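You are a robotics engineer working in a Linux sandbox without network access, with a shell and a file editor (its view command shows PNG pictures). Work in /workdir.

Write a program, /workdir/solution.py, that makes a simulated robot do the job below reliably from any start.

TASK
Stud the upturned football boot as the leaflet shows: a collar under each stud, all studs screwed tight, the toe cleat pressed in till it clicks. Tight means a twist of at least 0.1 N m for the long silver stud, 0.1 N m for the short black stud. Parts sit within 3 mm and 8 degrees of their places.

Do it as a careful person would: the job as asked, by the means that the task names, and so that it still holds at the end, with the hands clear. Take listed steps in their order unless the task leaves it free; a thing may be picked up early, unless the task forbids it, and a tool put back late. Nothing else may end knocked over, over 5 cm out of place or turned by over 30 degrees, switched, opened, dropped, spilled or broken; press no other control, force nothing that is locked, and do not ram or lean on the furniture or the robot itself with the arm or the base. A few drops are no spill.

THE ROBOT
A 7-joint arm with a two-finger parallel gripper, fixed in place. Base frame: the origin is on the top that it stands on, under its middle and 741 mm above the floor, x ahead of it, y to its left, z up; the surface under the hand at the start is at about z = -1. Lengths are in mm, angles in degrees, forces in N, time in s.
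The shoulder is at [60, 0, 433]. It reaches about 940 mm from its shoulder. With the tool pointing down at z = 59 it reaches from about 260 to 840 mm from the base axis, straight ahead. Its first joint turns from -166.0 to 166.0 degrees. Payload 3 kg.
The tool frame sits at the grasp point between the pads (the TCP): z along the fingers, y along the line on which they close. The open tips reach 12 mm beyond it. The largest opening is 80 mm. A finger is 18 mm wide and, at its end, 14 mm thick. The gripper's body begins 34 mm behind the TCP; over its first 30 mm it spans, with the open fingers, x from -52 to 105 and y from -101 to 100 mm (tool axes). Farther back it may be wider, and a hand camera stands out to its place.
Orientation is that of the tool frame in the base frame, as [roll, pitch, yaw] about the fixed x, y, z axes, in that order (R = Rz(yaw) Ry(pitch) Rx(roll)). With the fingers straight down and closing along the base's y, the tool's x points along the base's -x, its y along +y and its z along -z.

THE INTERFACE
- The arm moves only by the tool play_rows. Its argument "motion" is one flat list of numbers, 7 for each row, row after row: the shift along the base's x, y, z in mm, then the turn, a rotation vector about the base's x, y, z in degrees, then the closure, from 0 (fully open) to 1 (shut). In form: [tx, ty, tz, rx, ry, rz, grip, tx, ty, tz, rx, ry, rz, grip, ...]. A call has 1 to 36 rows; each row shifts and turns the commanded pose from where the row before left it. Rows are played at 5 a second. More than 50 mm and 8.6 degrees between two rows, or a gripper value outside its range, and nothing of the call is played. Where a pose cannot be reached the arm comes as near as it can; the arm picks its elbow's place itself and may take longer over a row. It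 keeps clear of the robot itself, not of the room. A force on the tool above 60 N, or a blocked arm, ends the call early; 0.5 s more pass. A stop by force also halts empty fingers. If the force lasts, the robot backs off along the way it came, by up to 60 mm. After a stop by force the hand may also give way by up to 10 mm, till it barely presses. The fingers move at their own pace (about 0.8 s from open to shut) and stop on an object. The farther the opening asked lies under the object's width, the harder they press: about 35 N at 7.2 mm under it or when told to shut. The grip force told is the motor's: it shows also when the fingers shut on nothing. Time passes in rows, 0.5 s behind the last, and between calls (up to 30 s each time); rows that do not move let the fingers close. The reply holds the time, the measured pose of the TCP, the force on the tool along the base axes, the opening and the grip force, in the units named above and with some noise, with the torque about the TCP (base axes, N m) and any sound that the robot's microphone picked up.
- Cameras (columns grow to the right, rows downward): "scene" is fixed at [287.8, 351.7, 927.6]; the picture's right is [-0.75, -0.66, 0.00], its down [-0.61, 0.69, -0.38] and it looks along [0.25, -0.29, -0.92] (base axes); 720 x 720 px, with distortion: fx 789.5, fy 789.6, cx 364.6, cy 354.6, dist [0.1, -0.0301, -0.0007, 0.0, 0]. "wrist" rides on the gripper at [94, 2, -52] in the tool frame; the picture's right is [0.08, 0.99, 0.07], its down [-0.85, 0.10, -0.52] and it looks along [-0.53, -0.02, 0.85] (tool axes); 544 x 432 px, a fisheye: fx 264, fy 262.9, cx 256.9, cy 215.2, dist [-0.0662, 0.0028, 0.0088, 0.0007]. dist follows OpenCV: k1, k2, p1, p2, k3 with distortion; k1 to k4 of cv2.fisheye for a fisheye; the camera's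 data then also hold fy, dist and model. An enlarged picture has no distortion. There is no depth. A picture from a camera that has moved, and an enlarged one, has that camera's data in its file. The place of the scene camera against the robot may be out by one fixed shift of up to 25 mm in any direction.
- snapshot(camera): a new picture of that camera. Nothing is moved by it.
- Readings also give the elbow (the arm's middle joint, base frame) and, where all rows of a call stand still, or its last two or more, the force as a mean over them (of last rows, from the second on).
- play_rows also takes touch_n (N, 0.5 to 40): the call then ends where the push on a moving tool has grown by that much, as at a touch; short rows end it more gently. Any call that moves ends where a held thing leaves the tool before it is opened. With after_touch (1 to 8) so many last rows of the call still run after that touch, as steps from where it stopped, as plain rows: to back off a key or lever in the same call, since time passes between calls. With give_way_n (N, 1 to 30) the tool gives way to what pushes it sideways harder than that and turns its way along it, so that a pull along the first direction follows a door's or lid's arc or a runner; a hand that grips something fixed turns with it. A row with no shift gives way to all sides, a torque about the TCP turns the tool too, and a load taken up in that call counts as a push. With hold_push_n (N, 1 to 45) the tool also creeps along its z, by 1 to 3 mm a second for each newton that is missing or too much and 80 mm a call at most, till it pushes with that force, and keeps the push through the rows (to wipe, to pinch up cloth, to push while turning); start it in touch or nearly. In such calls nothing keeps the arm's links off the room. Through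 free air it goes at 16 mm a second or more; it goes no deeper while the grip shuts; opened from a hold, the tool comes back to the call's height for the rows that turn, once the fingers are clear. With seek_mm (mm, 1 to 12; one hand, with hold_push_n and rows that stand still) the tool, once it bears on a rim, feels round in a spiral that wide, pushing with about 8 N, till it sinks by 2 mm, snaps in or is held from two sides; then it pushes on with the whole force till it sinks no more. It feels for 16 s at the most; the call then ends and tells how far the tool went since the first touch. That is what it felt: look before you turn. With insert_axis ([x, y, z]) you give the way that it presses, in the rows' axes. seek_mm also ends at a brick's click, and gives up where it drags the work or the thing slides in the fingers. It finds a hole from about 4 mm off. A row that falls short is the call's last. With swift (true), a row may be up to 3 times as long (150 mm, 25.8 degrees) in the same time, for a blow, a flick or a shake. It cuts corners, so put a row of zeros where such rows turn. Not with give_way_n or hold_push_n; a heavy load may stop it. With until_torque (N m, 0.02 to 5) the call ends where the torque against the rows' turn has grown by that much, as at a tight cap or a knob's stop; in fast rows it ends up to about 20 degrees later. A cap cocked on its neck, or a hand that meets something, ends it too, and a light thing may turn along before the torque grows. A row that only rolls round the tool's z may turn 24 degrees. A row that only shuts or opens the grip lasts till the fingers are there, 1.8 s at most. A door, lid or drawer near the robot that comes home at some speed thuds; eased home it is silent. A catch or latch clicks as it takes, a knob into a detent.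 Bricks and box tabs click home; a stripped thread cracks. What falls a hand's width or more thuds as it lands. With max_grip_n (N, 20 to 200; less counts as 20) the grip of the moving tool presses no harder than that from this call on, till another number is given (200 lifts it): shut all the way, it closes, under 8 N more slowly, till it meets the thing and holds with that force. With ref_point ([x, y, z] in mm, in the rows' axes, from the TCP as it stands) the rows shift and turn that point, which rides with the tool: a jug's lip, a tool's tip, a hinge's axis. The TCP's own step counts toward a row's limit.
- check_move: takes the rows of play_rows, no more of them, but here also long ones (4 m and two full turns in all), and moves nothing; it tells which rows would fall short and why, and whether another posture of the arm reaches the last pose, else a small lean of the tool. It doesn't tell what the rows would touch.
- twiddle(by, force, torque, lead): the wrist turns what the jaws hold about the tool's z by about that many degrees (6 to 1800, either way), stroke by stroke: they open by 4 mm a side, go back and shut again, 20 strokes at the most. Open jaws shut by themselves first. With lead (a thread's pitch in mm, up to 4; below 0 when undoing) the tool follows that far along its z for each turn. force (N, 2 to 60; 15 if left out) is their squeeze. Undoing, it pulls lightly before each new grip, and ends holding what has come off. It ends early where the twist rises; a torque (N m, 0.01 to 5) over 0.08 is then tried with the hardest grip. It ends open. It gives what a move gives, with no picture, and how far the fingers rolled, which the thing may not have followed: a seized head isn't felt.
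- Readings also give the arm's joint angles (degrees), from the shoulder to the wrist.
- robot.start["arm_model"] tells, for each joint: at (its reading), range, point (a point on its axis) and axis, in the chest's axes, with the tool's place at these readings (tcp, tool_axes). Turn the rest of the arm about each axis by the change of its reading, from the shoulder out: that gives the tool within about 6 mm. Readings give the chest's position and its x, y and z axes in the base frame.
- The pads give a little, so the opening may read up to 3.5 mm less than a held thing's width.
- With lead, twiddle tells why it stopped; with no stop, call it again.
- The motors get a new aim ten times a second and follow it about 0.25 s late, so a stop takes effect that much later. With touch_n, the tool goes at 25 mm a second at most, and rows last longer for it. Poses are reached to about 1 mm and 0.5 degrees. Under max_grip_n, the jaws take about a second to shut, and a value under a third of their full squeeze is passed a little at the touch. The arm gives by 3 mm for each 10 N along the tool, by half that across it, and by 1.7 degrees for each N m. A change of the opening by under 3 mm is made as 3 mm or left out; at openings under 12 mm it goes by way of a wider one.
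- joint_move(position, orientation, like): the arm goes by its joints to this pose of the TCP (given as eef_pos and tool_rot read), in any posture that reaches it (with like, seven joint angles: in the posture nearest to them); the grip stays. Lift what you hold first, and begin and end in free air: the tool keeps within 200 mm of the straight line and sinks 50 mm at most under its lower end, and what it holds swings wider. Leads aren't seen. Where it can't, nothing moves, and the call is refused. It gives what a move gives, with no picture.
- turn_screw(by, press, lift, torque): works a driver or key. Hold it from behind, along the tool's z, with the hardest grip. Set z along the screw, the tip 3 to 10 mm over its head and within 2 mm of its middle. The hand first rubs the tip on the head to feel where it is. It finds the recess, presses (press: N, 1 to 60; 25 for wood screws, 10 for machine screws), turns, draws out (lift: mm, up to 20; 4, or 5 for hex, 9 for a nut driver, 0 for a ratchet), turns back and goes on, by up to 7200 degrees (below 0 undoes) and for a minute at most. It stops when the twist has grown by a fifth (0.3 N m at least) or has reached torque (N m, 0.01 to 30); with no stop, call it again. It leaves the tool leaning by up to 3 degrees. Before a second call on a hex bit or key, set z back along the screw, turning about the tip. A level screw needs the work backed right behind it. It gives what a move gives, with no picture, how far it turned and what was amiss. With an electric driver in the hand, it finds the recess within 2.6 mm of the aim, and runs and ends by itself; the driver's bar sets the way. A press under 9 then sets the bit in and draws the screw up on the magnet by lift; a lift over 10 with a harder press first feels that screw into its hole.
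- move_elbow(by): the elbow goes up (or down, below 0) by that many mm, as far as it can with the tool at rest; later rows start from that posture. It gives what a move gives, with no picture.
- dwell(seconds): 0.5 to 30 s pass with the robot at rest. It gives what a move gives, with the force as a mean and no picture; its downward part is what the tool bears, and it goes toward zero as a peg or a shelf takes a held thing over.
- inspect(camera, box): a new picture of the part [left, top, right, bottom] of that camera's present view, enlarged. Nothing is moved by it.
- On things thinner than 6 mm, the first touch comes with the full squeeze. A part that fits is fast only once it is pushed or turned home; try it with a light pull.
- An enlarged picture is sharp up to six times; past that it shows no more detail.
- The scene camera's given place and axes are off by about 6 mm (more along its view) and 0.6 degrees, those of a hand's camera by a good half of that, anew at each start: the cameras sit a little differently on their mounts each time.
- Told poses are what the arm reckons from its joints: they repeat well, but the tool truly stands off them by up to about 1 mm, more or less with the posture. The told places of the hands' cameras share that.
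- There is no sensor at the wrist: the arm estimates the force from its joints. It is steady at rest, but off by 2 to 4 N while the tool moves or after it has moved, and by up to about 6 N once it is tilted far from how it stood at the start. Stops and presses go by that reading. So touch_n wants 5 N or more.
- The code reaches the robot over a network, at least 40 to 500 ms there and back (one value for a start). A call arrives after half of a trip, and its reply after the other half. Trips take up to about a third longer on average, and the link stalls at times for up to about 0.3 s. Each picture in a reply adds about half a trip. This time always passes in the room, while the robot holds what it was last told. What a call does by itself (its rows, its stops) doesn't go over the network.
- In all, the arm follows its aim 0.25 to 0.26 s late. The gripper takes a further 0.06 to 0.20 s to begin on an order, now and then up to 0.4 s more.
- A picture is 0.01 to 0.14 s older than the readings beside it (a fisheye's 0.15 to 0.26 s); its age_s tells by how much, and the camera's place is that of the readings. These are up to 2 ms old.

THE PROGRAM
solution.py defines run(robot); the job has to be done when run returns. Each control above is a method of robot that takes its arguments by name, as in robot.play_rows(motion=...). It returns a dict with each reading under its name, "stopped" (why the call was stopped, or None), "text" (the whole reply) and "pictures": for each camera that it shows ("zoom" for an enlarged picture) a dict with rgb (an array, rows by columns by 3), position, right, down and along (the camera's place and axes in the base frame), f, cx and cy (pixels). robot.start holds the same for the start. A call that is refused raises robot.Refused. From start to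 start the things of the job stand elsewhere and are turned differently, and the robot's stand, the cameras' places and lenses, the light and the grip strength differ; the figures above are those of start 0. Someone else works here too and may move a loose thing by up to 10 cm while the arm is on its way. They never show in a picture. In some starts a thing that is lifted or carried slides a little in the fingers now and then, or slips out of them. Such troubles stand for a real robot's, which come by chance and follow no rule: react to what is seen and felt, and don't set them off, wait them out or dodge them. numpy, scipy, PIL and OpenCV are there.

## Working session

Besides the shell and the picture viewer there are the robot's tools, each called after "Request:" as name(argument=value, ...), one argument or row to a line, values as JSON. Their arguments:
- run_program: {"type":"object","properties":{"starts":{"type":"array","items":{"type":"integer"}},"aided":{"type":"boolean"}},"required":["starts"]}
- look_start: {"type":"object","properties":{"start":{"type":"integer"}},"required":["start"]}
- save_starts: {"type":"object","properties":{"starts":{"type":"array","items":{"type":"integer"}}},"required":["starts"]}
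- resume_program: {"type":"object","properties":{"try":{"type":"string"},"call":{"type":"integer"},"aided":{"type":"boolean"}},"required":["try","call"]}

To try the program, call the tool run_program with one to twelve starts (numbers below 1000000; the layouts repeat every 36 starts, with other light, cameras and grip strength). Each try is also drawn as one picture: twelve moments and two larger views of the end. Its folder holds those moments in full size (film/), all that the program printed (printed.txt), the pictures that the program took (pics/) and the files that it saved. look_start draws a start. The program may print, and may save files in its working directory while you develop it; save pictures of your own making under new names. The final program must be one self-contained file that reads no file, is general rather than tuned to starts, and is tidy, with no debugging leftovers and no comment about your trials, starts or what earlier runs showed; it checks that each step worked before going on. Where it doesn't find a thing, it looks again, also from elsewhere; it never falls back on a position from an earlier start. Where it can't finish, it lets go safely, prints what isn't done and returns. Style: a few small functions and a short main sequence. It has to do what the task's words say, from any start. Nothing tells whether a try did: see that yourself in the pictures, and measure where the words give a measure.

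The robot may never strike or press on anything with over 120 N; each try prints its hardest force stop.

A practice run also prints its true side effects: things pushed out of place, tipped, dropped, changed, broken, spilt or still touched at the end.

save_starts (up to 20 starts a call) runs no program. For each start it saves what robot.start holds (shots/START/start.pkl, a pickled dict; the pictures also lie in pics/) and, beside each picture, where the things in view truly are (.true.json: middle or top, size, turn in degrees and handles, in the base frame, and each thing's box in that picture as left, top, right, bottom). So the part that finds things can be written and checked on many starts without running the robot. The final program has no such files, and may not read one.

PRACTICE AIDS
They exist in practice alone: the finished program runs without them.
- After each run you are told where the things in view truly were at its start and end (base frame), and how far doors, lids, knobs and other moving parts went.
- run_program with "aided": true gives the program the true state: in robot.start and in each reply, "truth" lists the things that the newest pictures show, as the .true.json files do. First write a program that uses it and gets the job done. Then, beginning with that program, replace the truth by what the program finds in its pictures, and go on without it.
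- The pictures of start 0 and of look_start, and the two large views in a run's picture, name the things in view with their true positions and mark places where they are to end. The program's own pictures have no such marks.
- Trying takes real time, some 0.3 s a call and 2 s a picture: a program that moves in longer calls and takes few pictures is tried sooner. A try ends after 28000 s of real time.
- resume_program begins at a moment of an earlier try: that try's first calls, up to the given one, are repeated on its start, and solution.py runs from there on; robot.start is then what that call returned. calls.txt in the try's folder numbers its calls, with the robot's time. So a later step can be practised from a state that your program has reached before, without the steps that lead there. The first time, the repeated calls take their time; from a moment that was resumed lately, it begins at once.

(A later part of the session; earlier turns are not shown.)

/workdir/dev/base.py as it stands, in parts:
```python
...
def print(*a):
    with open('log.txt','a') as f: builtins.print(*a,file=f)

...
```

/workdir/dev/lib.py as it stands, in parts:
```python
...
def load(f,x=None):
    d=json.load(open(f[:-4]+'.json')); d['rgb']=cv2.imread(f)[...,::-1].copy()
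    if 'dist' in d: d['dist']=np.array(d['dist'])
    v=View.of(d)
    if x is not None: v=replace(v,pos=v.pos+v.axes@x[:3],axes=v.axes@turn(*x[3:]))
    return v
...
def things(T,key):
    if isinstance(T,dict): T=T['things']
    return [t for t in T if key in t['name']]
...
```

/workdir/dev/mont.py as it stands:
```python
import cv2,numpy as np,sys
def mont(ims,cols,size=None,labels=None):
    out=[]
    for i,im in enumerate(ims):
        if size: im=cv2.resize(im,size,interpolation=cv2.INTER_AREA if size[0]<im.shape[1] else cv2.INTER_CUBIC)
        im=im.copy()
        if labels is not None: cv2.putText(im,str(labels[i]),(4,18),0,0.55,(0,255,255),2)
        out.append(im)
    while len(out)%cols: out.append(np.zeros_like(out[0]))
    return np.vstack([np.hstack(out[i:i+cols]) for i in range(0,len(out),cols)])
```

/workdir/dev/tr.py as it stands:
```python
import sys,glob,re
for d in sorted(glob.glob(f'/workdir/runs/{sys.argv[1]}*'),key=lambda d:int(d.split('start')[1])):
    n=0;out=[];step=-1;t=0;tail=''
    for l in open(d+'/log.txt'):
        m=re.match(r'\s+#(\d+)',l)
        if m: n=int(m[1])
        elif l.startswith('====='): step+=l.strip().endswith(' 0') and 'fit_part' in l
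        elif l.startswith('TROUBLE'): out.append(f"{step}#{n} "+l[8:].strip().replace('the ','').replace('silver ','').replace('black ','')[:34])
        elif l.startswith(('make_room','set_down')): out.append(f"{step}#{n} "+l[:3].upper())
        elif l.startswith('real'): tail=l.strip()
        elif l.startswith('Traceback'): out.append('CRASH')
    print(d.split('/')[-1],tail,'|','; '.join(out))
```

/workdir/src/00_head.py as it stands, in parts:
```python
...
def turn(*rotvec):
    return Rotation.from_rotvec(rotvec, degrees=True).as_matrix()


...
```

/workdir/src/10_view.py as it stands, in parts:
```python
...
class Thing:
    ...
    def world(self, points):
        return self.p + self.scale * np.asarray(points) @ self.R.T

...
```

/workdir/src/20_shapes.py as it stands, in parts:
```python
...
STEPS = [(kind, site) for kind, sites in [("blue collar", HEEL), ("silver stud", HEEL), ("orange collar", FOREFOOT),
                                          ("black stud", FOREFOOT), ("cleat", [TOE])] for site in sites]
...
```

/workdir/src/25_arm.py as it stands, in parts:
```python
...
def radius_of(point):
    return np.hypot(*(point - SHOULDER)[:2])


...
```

```bash
cd /workdir/dev; python3 - <<'EOF'
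from lib import *
out=[]
for s in range(36):
    T=sum((things(json.load(open(f)),'boot stand') for f in glob.glob(f'/workdir/shots/{s}/pics/*.true.json')),[])
    if not T: out.append((s,None)); continue
    t=T[0]
    if s==0: print(t)
    p=[v for k,v in t.items() if k in('centre','center','pos','position','middle')][0]; y=[v for k,v in t.items() if k.startswith(('turn','yaw'))][0]
    b=Thing('boot',np.array(p),turn(0,0,y),1.0)
    out.append((s,round(min(radius_of(b.world(x)) for _,x in STEPS))))
print(out)
EOF
```

```text
{'name': 'football boot stand', 'centre': [505.0, 102.0, 66.0], 'size': [253.0, 122.0, 111.0], 'yaw': -133.0, 'tilt': 0, 'foot_top_z': [10.0, 121.0], 'box': [272, 115, 395, 272]}
[(0, 366), (1, None), (2, 377), (3, 460), (4, 367), (5, 377), (6, 447), (7, None), (8, 347), (9, 448), (10, 354), (11, 357), (12, 342), (13, 370), (14, 439), (15, 398), (16, None), (17, 324), (18, 441), (19, 352), (20, 335), (21, 329), (22, None), (23, 384), (24, 396), (25, 384), (26, 439), (27, 354), (28, 456), (29, 353), (30, 379), (31, 338), (32, None), (33, 465), (34, 402), (35, 430)]
```

Request:
run_program(
  starts=[7,26,27,28,30,32,34,35,10,23,4,13],
)

```text
start 7: the program ran to its end; ended at 3933 s after 1185 calls; force stops 0; side effects: none; picture: runs/031_start7/film.png
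truly, at the start (base frame, mm): blue stud collar middle [288.0, 522.0, 12.0], turned -147.0 degrees; blue stud collar middle [407.0, 246.0, 12.0], turned -119.0 degrees; orange stud collar middle [370.0, 391.0, 12.0], turned -8.0 degrees; orange stud collar middle [405.0, 556.0, 12.0], turned 118.0 degrees; orange stud collar middle [237.0, 638.0, -1.0], turned 44.0 degrees; orange stud collar middle [432.0, 444.0, -1.0], turned -111.0 degrees; long silver stud middle [314.0, -20.0, 16.0], turned -82.0 degrees; long silver stud middle [270.0, 63.0, 31.0], turned 119.0 degrees; short black stud middle [311.0, 47.0, 31.0], turned -132.0 degrees; short black stud middle [343.0, 60.0, 31.0], turned -88.0 degrees; short black stud middle [263.0, -12.0, 16.0], turned 135.0 degrees; short black stud middle [335.0, 15.0, 31.0], turned -123.0 degrees; white toe cleat middle [181.0, 500.0, 24.0], turned 90.0 degrees
truly, at the end (base frame, mm): blue stud collar middle [274.0, 406.0, 133.0], turned -102.0 degrees; blue stud collar middle [232.0, 399.0, 133.0], turned -73.0 degrees; orange stud collar middle [311.0, 231.0, 133.0], turned 0.0 degrees; orange stud collar middle [245.0, 274.0, 133.0], turned 134.0 degrees; orange stud collar middle [304.0, 285.0, 133.0], turned 48.0 degrees; orange stud collar middle [252.0, 220.0, 133.0], turned -127.0 degrees; long silver stud middle [231.0, 399.0, 142.0], turned 22.0 degrees; long silver stud middle [274.0, 406.0, 142.0], turned 27.0 degrees; short black stud middle [245.0, 274.0, 140.0], turned 100.0 degrees; short black stud middle [311.0, 231.0, 140.0], turned -134.0 degrees; short black stud middle [263.0, -12.0, 16.0], turned 135.0 degrees; short black stud middle [305.0, 285.0, 140.0], turned 124.0 degrees; white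 toe cleat middle [182.0, 500.0, 24.0], turned 90.0 degrees; football boot stand middle [269.0, 307.0, 71.0], turned -80.0 degrees; studding board middle [276.0, 275.0, 9.0], turned -89.0 degrees; studding leaflet middle [546.0, 279.0, 127.0], turned -89.0 degrees
Not fitted: 1 x black stud, 1 x cleat (there is no room to take the black stud).

start 26: the program ran to its end; ended at 1699 s after 544 calls; force stops 0; side effects: none; picture: runs/031_start26/film.png
truly, at the start (base frame, mm): blue stud collar middle [336.0, 331.0, 7.0], turned 14.0 degrees; blue stud collar middle [341.0, 248.0, 7.0], turned -131.0 degrees; orange stud collar middle [273.0, 302.0, 7.0], turned 118.0 degrees; orange stud collar middle [284.0, 344.0, 7.0], turned 0.0 degrees; orange stud collar middle [177.0, 231.0, -6.0], turned -105.0 degrees; orange stud collar middle [465.0, 365.0, 7.0], turned 158.0 degrees; long silver stud middle [706.0, 213.0, 21.0], turned -128.0 degrees; long silver stud middle [706.0, 306.0, 21.0], turned -61.0 degrees; short black stud middle [706.0, 260.0, 19.0], turned -136.0 degrees; short black stud middle [753.0, 259.0, 19.0], turned 29.0 degrees; short black stud middle [753.0, 213.0, 19.0], turned -164.0 degrees; short black stud middle [753.0, 306.0, 19.0], turned -149.0 degrees; white toe cleat middle [304.0, 173.0, 18.0], turned 3.0 degrees; football boot stand middle [517.0, 260.0, 63.0], turned 0.0 degrees; studding board middle [517.0, 260.0, 4.0], turned 0.0 degrees
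truly, at the end (base frame, mm): blue stud collar middle [426.0, 277.0, 121.0], turned 23.0 degrees; blue stud collar middle [428.0, 237.0, 121.0], turned -129.0 degrees; orange stud collar middle [544.0, 290.0, 121.0], turned 120.0 degrees; orange stud collar middle [546.0, 234.0, 121.0], turned 5.0 degrees; orange stud collar middle [595.0, 289.0, 121.0], turned 170.0 degrees; orange stud collar middle [597.0, 232.0, 121.0], turned 160.0 degrees; long silver stud middle [426.0, 277.0, 129.0], turned 171.0 degrees; long silver stud middle [428.0, 236.0, 129.0], turned -127.0 degrees; short black stud middle [595.0, 289.0, 127.0], turned 169.0 degrees; short black stud middle [546.0, 233.0, 127.0], turned -26.0 degrees; short black stud middle [544.0, 290.0, 127.0], turned 127.0 degrees; short black stud middle [597.0, 232.0, 127.0], turned 149.0 degrees; white toe cleat middle [633.0, 259.0, 118.0], turned 1.0 degrees; football boot stand middle [519.0, 260.0, 63.0], turned 2.0 degrees; studding board middle [518.0, 260.0, 4.0], turned 0.0 degrees; studding leaflet middle [424.0, 519.0, 123.0], turned 2.0 degrees

start 27: the program ran to its end; ended at 2221 s after 620 calls; force stops 0; side effects: none; picture: runs/031_start27/film.png
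truly, at the start (base frame, mm): blue stud collar middle [651.0, 232.0, 12.0], turned -26.0 degrees; orange stud collar middle [654.0, 71.0, 12.0], turned 154.0 degrees; orange stud collar middle [707.0, 205.0, 12.0], turned 130.0 degrees; orange stud collar middle [663.0, 294.0, 12.0], turned -50.0 degrees; orange stud collar middle [654.0, 149.0, 12.0], turned -120.0 degrees; long silver stud middle [337.0, -84.0, 26.0], turned -104.0 degrees; long silver stud middle [336.0, -20.0, 26.0], turned 18.0 degrees; short black stud middle [368.0, -52.0, 24.0], turned -157.0 degrees; short black stud middle [401.0, -83.0, 24.0], turned 16.0 degrees; short black stud middle [305.0, -53.0, 24.0], turned 126.0 degrees; short black stud middle [369.0, -116.0, 24.0], turned -66.0 degrees; white toe cleat middle [579.0, 283.0, 22.0], turned 46.0 degrees; football boot stand middle [495.0, 78.0, 65.0], turned -134.0 degrees
truly, at the end (base frame, mm): blue stud collar middle [550.0, 145.0, 121.0], turned -170.0 degrees; blue stud collar middle [522.0, 172.0, 121.0], turned 51.0 degrees; orange stud collar middle [438.0, 95.0, 121.0], turned -168.0 degrees; orange stud collar middle [442.0, 24.0, 121.0], turned 21.0 degrees; orange stud collar middle [402.0, 62.0, 121.0], turned -51.0 degrees; orange stud collar middle [478.0, 57.0, 121.0], turned -118.0 degrees; long silver stud middle [522.0, 172.0, 129.0], turned -105.0 degrees; long silver stud middle [550.0, 145.0, 129.0], turned 26.0 degrees; short black stud middle [402.0, 62.0, 128.0], turned -168.0 degrees; short black stud middle [442.0, 24.0, 128.0], turned 2.0 degrees; short black stud middle [438.0, 95.0, 128.0], turned 125.0 degrees; short black stud middle [478.0, 57.0, 128.0], turned -68.0 degrees; white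 toe cleat middle [396.0, 19.0, 119.0], turned -134.0 degrees; football boot stand middle [475.0, 95.0, 65.0], turned -134.0 degrees; studding board middle [495.0, 78.0, 9.0], turned -134.0 degrees; studding leaflet middle [691.0, -107.0, 129.0], turned -134.0 degrees

start 28: the program ran to its end; ended at 1686 s after 557 calls; force stops 0; side effects: none; picture: runs/031_start28/film.png
truly, at the start (base frame, mm): blue stud collar middle [281.0, 409.0, 13.0], turned 153.0 degrees; blue stud collar middle [494.0, 418.0, 2.0], turned -44.0 degrees; orange stud collar middle [322.0, 265.0, 13.0], turned -76.0 degrees; orange stud collar middle [246.0, 375.0, 2.0], turned 29.0 degrees; orange stud collar middle [233.0, 278.0, 2.0], turned 51.0 degrees; orange stud collar middle [337.0, 433.0, 2.0], turned 44.0 degrees; long silver stud middle [743.0, 251.0, 27.0], turned -146.0 degrees; long silver stud middle [700.0, 256.0, 27.0], turned -76.0 degrees; short black stud middle [748.0, 295.0, 25.0], turned 37.0 degrees; short black stud middle [704.0, 300.0, 25.0], turned 142.0 degrees; short black stud middle [739.0, 208.0, 25.0], turned -118.0 degrees; short black stud middle [695.0, 212.0, 25.0], turned -126.0 degrees; white toe cleat middle [316.0, 213.0, 23.0], turned 174.0 degrees; studding leaflet middle [569.0, 541.0, 130.0], turned -5.0 degrees; blue work t-shirt middle [56.0, 443.0, 41.0], its own corners (two of the hem, then the upper outer ends) [[55.0, 349.0, 1.0], [38.0, 456.0, -1.0], [176.0, 350.0, 10.0], [-10.0, 381.0, -1.0]], the middle of its top edge [99.0, 550.0, 2.0], 12% lying open; football boot stand middle [524.0, 274.0, 65.0], turned -6.0 degrees
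truly, at the end (base frame, mm): blue stud collar middle [444.0, 285.0, 120.0], turned 156.0 degrees; blue stud collar middle [442.0, 246.0, 120.0], turned -42.0 degrees; orange stud collar middle [555.0, 287.0, 120.0], turned -84.0 degrees; orange stud collar middle [552.0, 234.0, 120.0], turned 30.0 degrees; orange stud collar middle [602.0, 282.0, 120.0], turned 51.0 degrees; orange stud collar middle [600.0, 228.0, 120.0], turned 39.0 degrees; long silver stud middle [442.0, 247.0, 128.0], turned -172.0 degrees; long silver stud middle [444.0, 285.0, 128.0], turned -99.0 degrees; short black stud middle [599.0, 228.0, 126.0], turned 2.0 degrees; short black stud middle [552.0, 234.0, 126.0], turned 112.0 degrees; short black stud middle [602.0, 282.0, 126.0], turned -160.0 degrees; short black stud middle [555.0, 287.0, 126.0], turned -129.0 degrees; white toe cleat middle [635.0, 250.0, 117.0], turned 176.0 degrees; football boot stand middle [528.0, 261.0, 65.0], turned -3.0 degrees; studding board middle [525.0, 273.0, 10.0], turned -6.0 degrees; studding leaflet middle [569.0, 541.0, 130.0], turned -5.0 degrees

start 30: the program ran to its end; ended at 2104 s after 578 calls; force stops 0; side effects: none; picture: runs/031_start30/film.png
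truly, at the start (base frame, mm): blue stud collar middle [373.0, 689.0, 13.0], turned 40.0 degrees; blue stud collar middle [427.0, 646.0, 7.0], turned -75.0 degrees; orange stud collar middle [309.0, 659.0, 13.0], turned -32.0 degrees; orange stud collar middle [270.0, 766.0, 0.0], turned 51.0 degrees; orange stud collar middle [412.0, 547.0, 13.0], turned 122.0 degrees; long silver stud middle [239.0, 178.0, 28.0], turned 163.0 degrees; long silver stud middle [287.0, 226.0, 28.0], turned 134.0 degrees; short black stud middle [239.0, 226.0, 26.0], turned -179.0 degrees; short black stud middle [335.0, 226.0, 26.0], turned -90.0 degrees; short black stud middle [287.0, 178.0, 26.0], turned 116.0 degrees; short black stud middle [335.0, 178.0, 26.0], turned -90.0 degrees; white toe cleat middle [197.0, 637.0, 24.0], turned 90.0 degrees; football boot stand middle [286.0, 419.0, 70.0], turned -90.0 degrees; studding board middle [286.0, 419.0, 10.0], turned -90.0 degrees; studding leaflet middle [542.0, 406.0, 129.0], turned -88.0 degrees
truly, at the end (base frame, mm): blue stud collar middle [289.0, 542.0, 129.0], turned 43.0 degrees; blue stud collar middle [248.0, 541.0, 129.0], turned -66.0 degrees; orange stud collar middle [244.0, 368.0, 129.0], turned -155.0 degrees; orange stud collar middle [303.0, 423.0, 129.0], turned -38.0 degrees; orange stud collar middle [303.0, 371.0, 129.0], turned 49.0 degrees; orange stud collar middle [245.0, 420.0, 129.0], turned 162.0 degrees; long silver stud middle [248.0, 541.0, 138.0], turned 118.0 degrees; long silver stud middle [290.0, 543.0, 138.0], turned 74.0 degrees; short black stud middle [244.0, 368.0, 136.0], turned 153.0 degrees; short black stud middle [245.0, 420.0, 136.0], turned -151.0 degrees; short black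 stud middle [303.0, 422.0, 136.0], turned 59.0 degrees; short black stud middle [302.0, 370.0, 136.0], turned -150.0 degrees; white toe cleat middle [271.0, 331.0, 126.0], turned 92.0 degrees; football boot stand middle [272.0, 448.0, 70.0], turned -88.0 degrees; studding board middle [278.0, 449.0, 10.0], turned -90.0 degrees; studding leaflet middle [542.0, 406.0, 129.0], turned -88.0 degrees

start 32: the program ran to its end; ended at 75 s after 16 calls; force stops 0; side effects: none; picture: runs/031_start32/film.png
truly, at the start (base frame, mm): blue stud collar middle [319.0, 700.0, 16.0], turned 178.0 degrees; blue stud collar middle [476.0, 705.0, 16.0], turned -173.0 degrees; orange stud collar middle [461.0, 629.0, 16.0], turned 9.0 degrees; orange stud collar middle [379.0, 682.0, 16.0], turned -122.0 degrees; orange stud collar middle [477.0, 576.0, 16.0], turned 137.0 degrees; orange stud collar middle [429.0, 347.0, 16.0], turned 150.0 degrees; long silver stud middle [264.0, 195.0, 32.0], turned -158.0 degrees; long silver stud middle [367.0, 234.0, 32.0], turned -64.0 degrees; short black stud middle [318.0, 239.0, 30.0], turned 66.0 degrees; short black stud middle [269.0, 244.0, 30.0], turned -135.0 degrees; short black stud middle [313.0, 191.0, 30.0], turned 143.0 degrees; short black stud middle [362.0, 185.0, 30.0], turned -109.0 degrees; white toe cleat middle [268.0, 669.0, 28.0], turned 85.0 degrees; orange buffing cloth middle [420.0, -2.0, 14.0], its own corners [[371.0, 23.0, 0.0], [304.0, -24.0, 11.0], [524.0, 20.0, 0.0], [488.0, 93.0, 0.0]], 30% lying open; studding leaflet middle [610.0, 357.0, 132.0], turned -96.0 degrees
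truly, at the end (base frame, mm): blue stud collar middle [319.0, 700.0, 16.0], turned 178.0 degrees; blue stud collar middle [476.0, 705.0, 16.0], turned -173.0 degrees; orange stud collar middle [461.0, 629.0, 16.0], turned 9.0 degrees; orange stud collar middle [379.0, 682.0, 16.0], turned -122.0 degrees; orange stud collar middle [477.0, 576.0, 16.0], turned 137.0 degrees; long silver stud middle [264.0, 195.0, 32.0], turned -158.0 degrees; short black stud middle [318.0, 239.0, 30.0], turned 66.0 degrees; short black stud middle [269.0, 244.0, 30.0], turned -135.0 degrees; short black stud middle [313.0, 191.0, 30.0], turned 143.0 degrees; short black stud middle [362.0, 185.0, 30.0], turned -109.0 degrees; white toe cleat middle [268.0, 669.0, 28.0], turned 85.0 degrees
Not fitted: 2 x blue collar, 2 x silver stud, 4 x orange collar, 4 x black stud, 1 x cleat (the hand is stopped on its way).

start 34: the program ran to its end; ended at 1654 s after 525 calls; force stops 0; side effects: none; picture: runs/031_start34/film.png
truly, at the start (base frame, mm): blue stud collar middle [838.0, 184.0, 2.0], turned 83.0 degrees; blue stud collar middle [749.0, 209.0, 7.0], turned 88.0 degrees; orange stud collar middle [718.0, 111.0, 7.0], turned -121.0 degrees; orange stud collar middle [757.0, 240.0, 7.0], turned -31.0 degrees; orange stud collar middle [729.0, 276.0, 7.0], turned 101.0 degrees; orange stud collar middle [627.0, 4.0, -4.0], turned 91.0 degrees; long silver stud middle [349.0, 17.0, 21.0], turned -135.0 degrees; long silver stud middle [383.0, 44.0, 21.0], turned -142.0 degrees; short black stud middle [410.0, 10.0, 19.0], turned 15.0 degrees; short black stud middle [438.0, -24.0, 19.0], turned 62.0 degrees; short black stud middle [376.0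, -17.0, 19.0], turned 35.0 degrees; short black stud middle [403.0, -52.0, 19.0], turned -38.0 degrees; white toe cleat middle [655.0, 306.0, 17.0], turned 38.0 degrees; football boot stand middle [549.0, 119.0, 59.0], turned -142.0 degrees; studding board middle [549.0, 119.0, 4.0], turned -142.0 degrees; studding leaflet middle [716.0, -93.0, 124.0], turned -142.0 degrees
truly, at the end (base frame, mm): blue stud collar middle [585.0, 207.0, 113.0], turned 64.0 degrees; blue stud collar middle [608.0, 178.0, 113.0], turned 73.0 degrees; orange stud collar middle [527.0, 103.0, 113.0], turned -121.0 degrees; orange stud collar middle [493.0, 145.0, 113.0], turned -28.0 degrees; orange stud collar middle [488.0, 75.0, 113.0], turned 103.0 degrees; orange stud collar middle [455.0, 117.0, 113.0], turned 91.0 degrees; long silver stud middle [585.0, 207.0, 121.0], turned 179.0 degrees; long silver stud middle [608.0, 177.0, 121.0], turned -157.0 degrees; short black stud middle [455.0, 117.0, 120.0], turned -10.0 degrees; short black stud middle [494.0, 145.0, 120.0], turned 30.0 degrees; short black stud middle [527.0, 103.0, 120.0], turned 5.0 degrees; short black stud middle [488.0, 75.0, 120.0], turned -80.0 degrees; white toe cleat middle [443.0, 77.0, 111.0], turned 38.0 degrees; football boot stand middle [529.0, 140.0, 59.0], turned -142.0 degrees; studding board middle [549.0, 119.0, 4.0], turned -142.0 degrees; studding leaflet middle [716.0, -93.0, 124.0], turned -142.0 degrees

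start 35: the program ran to its end; ended at 2107 s after 556 calls; force stops 0; side effects: none; picture: runs/031_start35/film.png
truly, at the start (base frame, mm): blue stud collar middle [730.0, -359.0, 12.0], turned -66.0 degrees; blue stud collar middle [510.0, -422.0, 12.0], turned -148.0 degrees; orange stud collar middle [584.0, -427.0, 12.0], turned -1.0 degrees; orange stud collar middle [725.0, -403.0, 12.0], turned -101.0 degrees; orange stud collar middle [744.0, -286.0, 12.0], turned 2.0 degrees; orange stud collar middle [700.0, -336.0, 12.0], turned 132.0 degrees; long silver stud middle [302.0, -248.0, 26.0], turned -103.0 degrees; long silver stud middle [300.0, -294.0, 26.0], turned 175.0 degrees; short black stud middle [256.0, -246.0, 24.0], turned -31.0 degrees; short black stud middle [299.0, -340.0, 24.0], turned 161.0 degrees; short black stud middle [254.0, -292.0, 24.0], turned -153.0 degrees; short black stud middle [253.0, -338.0, 24.0], turned -62.0 degrees; white toe cleat middle [700.0, -224.0, 23.0], turned -5.0 degrees; football boot stand middle [486.0, -301.0, 67.0], turned 178.0 degrees; studding board middle [486.0, -301.0, 9.0], turned 178.0 degrees
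truly, at the end (base frame, mm): blue stud collar middle [574.0, -296.0, 124.0], turned -62.0 degrees; blue stud collar middle [576.0, -256.0, 124.0], turned -156.0 degrees; orange stud collar middle [410.0, -239.0, 124.0], turned -3.0 degrees; orange stud collar middle [460.0, -244.0, 124.0], turned -101.0 degrees; orange stud collar middle [408.0, -295.0, 124.0], turned -13.0 degrees; orange stud collar middle [458.0, -300.0, 124.0], turned 121.0 degrees; long silver stud middle [575.0, -296.0, 133.0], turned -158.0 degrees; long silver stud middle [576.0, -256.0, 133.0], turned 88.0 degrees; short black stud middle [460.0, -244.0, 131.0], turned -133.0 degrees; short black stud middle [410.0, -239.0, 131.0], turned 78.0 degrees; short black stud middle [458.0, -300.0, 131.0], turned 152.0 degrees; short black stud middle [408.0, -295.0, 131.0], turned -179.0 degrees; white toe cleat middle [373.0, -263.0, 122.0], turned -2.0 degrees; football boot stand middle [485.0, -272.0, 67.0], turned 178.0 degrees; studding board middle [486.0, -301.0, 9.0], turned 178.0 degrees; studding leaflet middle [458.0, -579.0, 129.0], turned 178.0 degrees

start 10: the program ran to its end; ended at 1890 s after 573 calls; force stops 0; side effects: none; picture: runs/031_start10/film.png
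truly, at the start (base frame, mm): blue stud collar middle [701.0, 249.0, 10.0], turned -109.0 degrees; blue stud collar middle [569.0, 73.0, 10.0], turned -80.0 degrees; orange stud collar middle [614.0, 272.0, 10.0], turned -122.0 degrees; orange stud collar middle [675.0, 270.0, 10.0], turned -148.0 degrees; orange stud collar middle [633.0, 362.0, 10.0], turned -38.0 degrees; orange stud collar middle [657.0, 144.0, 10.0], turned 127.0 degrees; long silver stud middle [333.0, -26.0, 24.0], turned 25.0 degrees; long silver stud middle [332.0, 37.0, 24.0], turned -62.0 degrees; short black stud middle [364.0, 6.0, 22.0], turned -86.0 degrees; short black stud middle [396.0, -26.0, 22.0], turned -60.0 degrees; short black stud middle [301.0, 5.0, 22.0], turned -87.0 degrees; short black stud middle [365.0, -58.0, 22.0], turned 103.0 degrees; white toe cleat middle [574.0, 339.0, 21.0], turned -132.0 degrees; studding leaflet middle [715.0, -13.0, 127.0], turned -135.0 degrees; football boot stand middle [490.0, 135.0, 64.0], turned -134.0 degrees; orange buffing cloth middle [280.0, -260.0, 10.0], its own corners [[258.0, -210.0, -5.0], [176.0, -204.0, 6.0], [375.0, -307.0, -4.0], [393.0, -228.0, -5.0]], 30% lying open
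truly, at the end (base frame, mm): blue stud collar middle [553.0, 190.0, 119.0], turned -117.0 degrees; blue stud collar middle [525.0, 216.0, 119.0], turned -80.0 degrees; orange stud collar middle [484.0, 101.0, 119.0], turned -124.0 degrees; orange stud collar middle [444.0, 138.0, 119.0], turned -148.0 degrees; orange stud collar middle [408.0, 104.0, 119.0], turned -37.0 degrees; orange stud collar middle [450.0, 67.0, 119.0], turned 137.0 degrees; long silver stud middle [525.0, 217.0, 128.0], turned 21.0 degrees; long silver stud middle [554.0, 190.0, 128.0], turned -71.0 degrees; short black stud middle [409.0, 104.0, 126.0], turned -88.0 degrees; short black stud middle [484.0, 101.0, 126.0], turned -37.0 degrees; short black stud middle [449.0, 67.0, 126.0], turned -24.0 degrees; short black stud middle [443.0, 138.0, 126.0], turned 111.0 degrees; white toe cleat middle [403.0, 61.0, 117.0], turned 47.0 degrees; football boot stand middle [480.0, 139.0, 64.0], turned -132.0 degrees; studding board middle [490.0, 135.0, 7.0], turned -134.0 degrees; studding leaflet middle [715.0, -13.0, 127.0], turned -135.0 degrees

start 23: the program ran to its end; ended at 2133 s after 616 calls; force stops 0; side effects: none; picture: runs/031_start23/film.png
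truly, at the start (base frame, mm): blue stud collar middle [710.0, 377.0, 9.0], turned 14.0 degrees; blue stud collar middle [482.0, 115.0, 9.0], turned -162.0 degrees; orange stud collar middle [705.0, 308.0, -2.0], turned -146.0 degrees; orange stud collar middle [726.0, 423.0, -2.0], turned 68.0 degrees; orange stud collar middle [697.0, 517.0, -2.0], turned 23.0 degrees; orange stud collar middle [565.0, 217.0, 9.0], turned -104.0 degrees; long silver stud middle [364.0, 123.0, 23.0], turned -93.0 degrees; long silver stud middle [331.0, 150.0, 23.0], turned 142.0 degrees; short black stud middle [398.0, 95.0, 21.0], turned 84.0 degrees; short black stud middle [337.0, 89.0, 21.0], turned 23.0 degrees; short black stud middle [303.0, 117.0, 21.0], turned -23.0 degrees; short black stud middle [370.0, 61.0, 21.0], turned 19.0 degrees; white toe cleat middle [540.0, 463.0, 20.0], turned 51.0 degrees; football boot stand middle [476.0, 258.0, 62.0], turned -129.0 degrees; studding board middle [476.0, 258.0, 7.0], turned -129.0 degrees; studding leaflet middle [625.0, 31.0, 127.0], turned -128.0 degrees
truly, at the end (base frame, mm): blue stud collar middle [537.0, 315.0, 116.0], turned 20.0 degrees; blue stud collar middle [569.0, 295.0, 115.0], turned -149.0 degrees; orange stud collar middle [489.0, 159.0, 115.0], turned -147.0 degrees; orange stud collar middle [517.0, 197.0, 115.0], turned 53.0 degrees; orange stud collar middle [444.0, 187.0, 116.0], turned -26.0 degrees; orange stud collar middle [472.0, 226.0, 116.0], turned -92.0 degrees; long silver stud middle [536.0, 315.0, 123.0], turned -48.0 degrees; long silver stud middle [568.0, 295.0, 123.0], turned -175.0 degrees; short black stud middle [472.0, 226.0, 126.0], turned 43.0 degrees; short black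 stud middle [489.0, 159.0, 122.0], turned 55.0 degrees; short black stud middle [517.0, 197.0, 122.0], turned 23.0 degrees; short black stud middle [370.0, 61.0, 21.0], turned 19.0 degrees; white toe cleat middle [540.0, 463.0, 20.0], turned 51.0 degrees; football boot stand middle [507.0, 233.0, 62.0], turned -122.0 degrees; studding board middle [476.0, 258.0, 7.0], turned -129.0 degrees; studding leaflet middle [625.0, 31.0, 127.0], turned -128.0 degrees
Not fitted: 2 x black stud, 1 x cleat (a pose is out of reach).

start 4: the program ran to its end; ended at 1978 s after 580 calls; force stops 0; side effects: none; picture: runs/031_start4/film.png
truly, at the start (base frame, mm): blue stud collar middle [440.0, 622.0, 9.0], turned 145.0 degrees; orange stud collar middle [395.0, 637.0, 9.0], turned -95.0 degrees; orange stud collar middle [350.0, 689.0, -3.0], turned 42.0 degrees; orange stud collar middle [356.0, 547.0, 9.0], turned 58.0 degrees; long silver stud middle [317.0, 187.0, 23.0], turned -142.0 degrees; long silver stud middle [271.0, 193.0, 23.0], turned -24.0 degrees; short black stud middle [356.0, 136.0, 21.0], turned 24.0 degrees; short black stud middle [362.0, 182.0, 21.0], turned -71.0 degrees; short black stud middle [266.0, 147.0, 21.0], turned 36.0 degrees; short black stud middle [311.0, 142.0, 21.0], turned -101.0 degrees; white toe cleat middle [280.0, 585.0, 20.0], turned 83.0 degrees; football boot stand middle [339.0, 369.0, 64.0], turned -97.0 degrees; studding board middle [339.0, 369.0, 6.0], turned -97.0 degrees
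truly, at the end (base frame, mm): blue stud collar middle [344.0, 455.0, 120.0], turned 143.0 degrees; blue stud collar middle [304.0, 460.0, 120.0], turned 124.0 degrees; orange stud collar middle [338.0, 341.0, 120.0], turned -90.0 degrees; orange stud collar middle [274.0, 299.0, 120.0], turned -94.0 degrees; orange stud collar middle [283.0, 348.0, 120.0], turned 43.0 degrees; orange stud collar middle [329.0, 291.0, 120.0], turned 54.0 degrees; long silver stud middle [304.0, 460.0, 128.0], turned -38.0 degrees; long silver stud middle [343.0, 455.0, 128.0], turned 148.0 degrees; short black stud middle [338.0, 340.0, 126.0], turned 165.0 degrees; short black stud middle [329.0, 292.0, 126.0], turned 73.0 degrees; short black stud middle [283.0, 347.0, 126.0], turned -177.0 degrees; short black stud middle [274.0, 299.0, 126.0], turned 47.0 degrees; white toe cleat middle [294.0, 260.0, 117.0], turned 82.0 degrees; football boot stand middle [312.0, 369.0, 64.0], turned -97.0 degrees; studding board middle [339.0, 369.0, 6.0], turned -97.0 degrees; studding leaflet middle [604.0, 360.0, 126.0], turned -102.0 degrees

start 13: the program ran to its end; ended at 1999 s after 611 calls; force stops 0; side effects: none; picture: runs/031_start13/film.png
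truly, at the start (base frame, mm): blue stud collar middle [775.0, 249.0, -4.0], turned 133.0 degrees; blue stud collar middle [619.0, 224.0, 8.0], turned 167.0 degrees; orange stud collar middle [656.0, 53.0, -4.0], turned 22.0 degrees; orange stud collar middle [735.0, 191.0, 8.0], turned -147.0 degrees; orange stud collar middle [645.0, 278.0, 8.0], turned -160.0 degrees; orange stud collar middle [692.0, 190.0, 8.0], turned 180.0 degrees; long silver stud middle [380.0, -63.0, 21.0], turned -128.0 degrees; long silver stud middle [413.0, -35.0, 21.0], turned 60.0 degrees; short black stud middle [384.0, -2.0, 19.0], turned 116.0 degrees; short black stud middle [352.0, -31.0, 19.0], turned -106.0 degrees; short black stud middle [323.0, 1.0, 19.0], turned -90.0 degrees; short black stud middle [355.0, 30.0, 19.0], turned 74.0 degrees; white toe cleat middle [610.0, 304.0, 18.0], turned 41.0 degrees; orange buffing cloth middle [276.0, -265.0, 8.0], its own corners [[258.0, -213.0, -7.0], [176.0, -202.0, 4.0], [367.0, -319.0, -7.0], [391.0, -241.0, -7.0]], 30% lying open; studding leaflet middle [706.0, -84.0, 125.0], turned -137.0 degrees; football boot stand middle [515.0, 113.0, 59.0], turned -139.0 degrees
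truly, at the end (base frame, mm): blue stud collar middle [542.0, 202.0, 113.0], turned 112.0 degrees; blue stud collar middle [567.0, 174.0, 113.0], turned 168.0 degrees; orange stud collar middle [456.0, 133.0, 113.0], turned 21.0 degrees; orange stud collar middle [420.0, 103.0, 113.0], turned -155.0 degrees; orange stud collar middle [456.0, 64.0, 113.0], turned -166.0 degrees; orange stud collar middle [493.0, 94.0, 113.0], turned 164.0 degrees; long silver stud middle [567.0, 174.0, 121.0], turned -78.0 degrees; long silver stud middle [541.0, 202.0, 121.0], turned 171.0 degrees; short black stud middle [456.0, 64.0, 119.0], turned 170.0 degrees; short black stud middle [492.0, 94.0, 119.0], turned -50.0 degrees; short black stud middle [456.0, 133.0, 119.0], turned -33.0 degrees; short black stud middle [420.0, 103.0, 119.0], turned 161.0 degrees; white toe cleat middle [411.0, 62.0, 110.0], turned 42.0 degrees; football boot stand middle [492.0, 131.0, 59.0], turned -137.0 degrees; studding board middle [515.0, 113.0, 5.0], turned -139.0 degrees; studding leaflet middle [706.0, -84.0, 125.0], turned -137.0 degrees
```

```bash
cd /workdir && ls && ls runs 2>/dev/null | tail -15; python3 dev/tr.py 031
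```

```text
__pycache__
dev
mk.sh
pics
runs
shots
solution.py
src
start0
view
030_start24
030_start25
030_start7
031_start10
031_start13
031_start23
031_start26
031_start27
031_start28
031_start30
031_start32
031_start34
031_start35
031_start4
031_start7
031_start4 real 3043.00 cpu 183.81 | 1#74 MAK
031_start7 real 5412.72 cpu 1536.19 | 0#103 hand is stopped on its way; 1#143 MAK; 2#192 SET; 3#256 SET; 3#279 SET; 7#408 MAK; 7#423 MAK; 7#437 MAK; 7#452 MAK; 7#477 SET; 7#483 MAK; 7#498 MAK; 7#512 MAK; 7#542 SET; 8#592 SET; 9#679 SET; 9#703 stud is not where it was; 9#745 stud and its place are not seen wh; 9#758 stud and its place are not seen wh; 9#765 SET; 9#783 SET; 9#833 a pose is out of reach; 9#835 a pose is out of reach; 10#892 SET; 10#955 stud does not go in; 10#968 stud and its place are not seen wh; 11#1015 MAK; 11#1015 there is no room to take stud; 11#1031 there is no room to take stud; 11#1047 there is no room to take stud; 11#1070 there is no room to take stud; 11#1091 there is no room to take stud; 11#1107 there is no room to take stud; 11#1123 there is no room to take stud; 11#1146 there is no room to take stud; 11#1167 there is no room to take stud; 11#1183 there is no room to take stud
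031_start10 real 3001.18 cpu 207.28 | 1#79 blue collar is not where it was; 1#83 MAK; 2#125 MAK; 12#532 cleat and its place are not seen w
031_start13 real 3216.72 cpu 306.95 | 0#85 hand is stopped on its way; 6#292 MAK
031_start23 real 3057.68 cpu 391.36 | 6#297 MAK; 6#315 orange collar is not where it was; 7#397 MAK; 7#413 MAK; 7#428 MAK; 10#601 a pose is out of reach; 10#602 a pose is out of reach; 10#602 a pose is out of reach; 10#603 a pose is out of reach; 10#604 a pose is out of reach; 10#605 a pose is out of reach; 10#606 a pose is out of reach; 10#607 a pose is out of reach; 10#608 a pose is out of reach; 10#609 a pose is out of reach; 10#610 a pose is out of reach; 10#611 a pose is out of reach
031_start26 real 2704.73 cpu 204.34 | 7#267 MAK; 12#488 MAK
031_start27 real 3400.20 cpu 255.59 | 0#76 blue collar and its place are not ; 1#104 blue collar is not where it was; 1#108 MAK; 5#281 hand is stopped on its way
031_start28 real 2611.07 cpu 142.35 | 1#78 MAK; 1#92 MAK; 12#505 MAK
031_start30 real 3308.87 cpu 189.49 | 1#74 MAK; 7#298 MAK
031_start32 real 102.92 cpu 28.55 | 
031_start34 real 2670.96 cpu 154.82 | 1#85 SET; 7#274 MAK
031_start35 real 3228.32 cpu 170.15 | 1#77 MAK
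```

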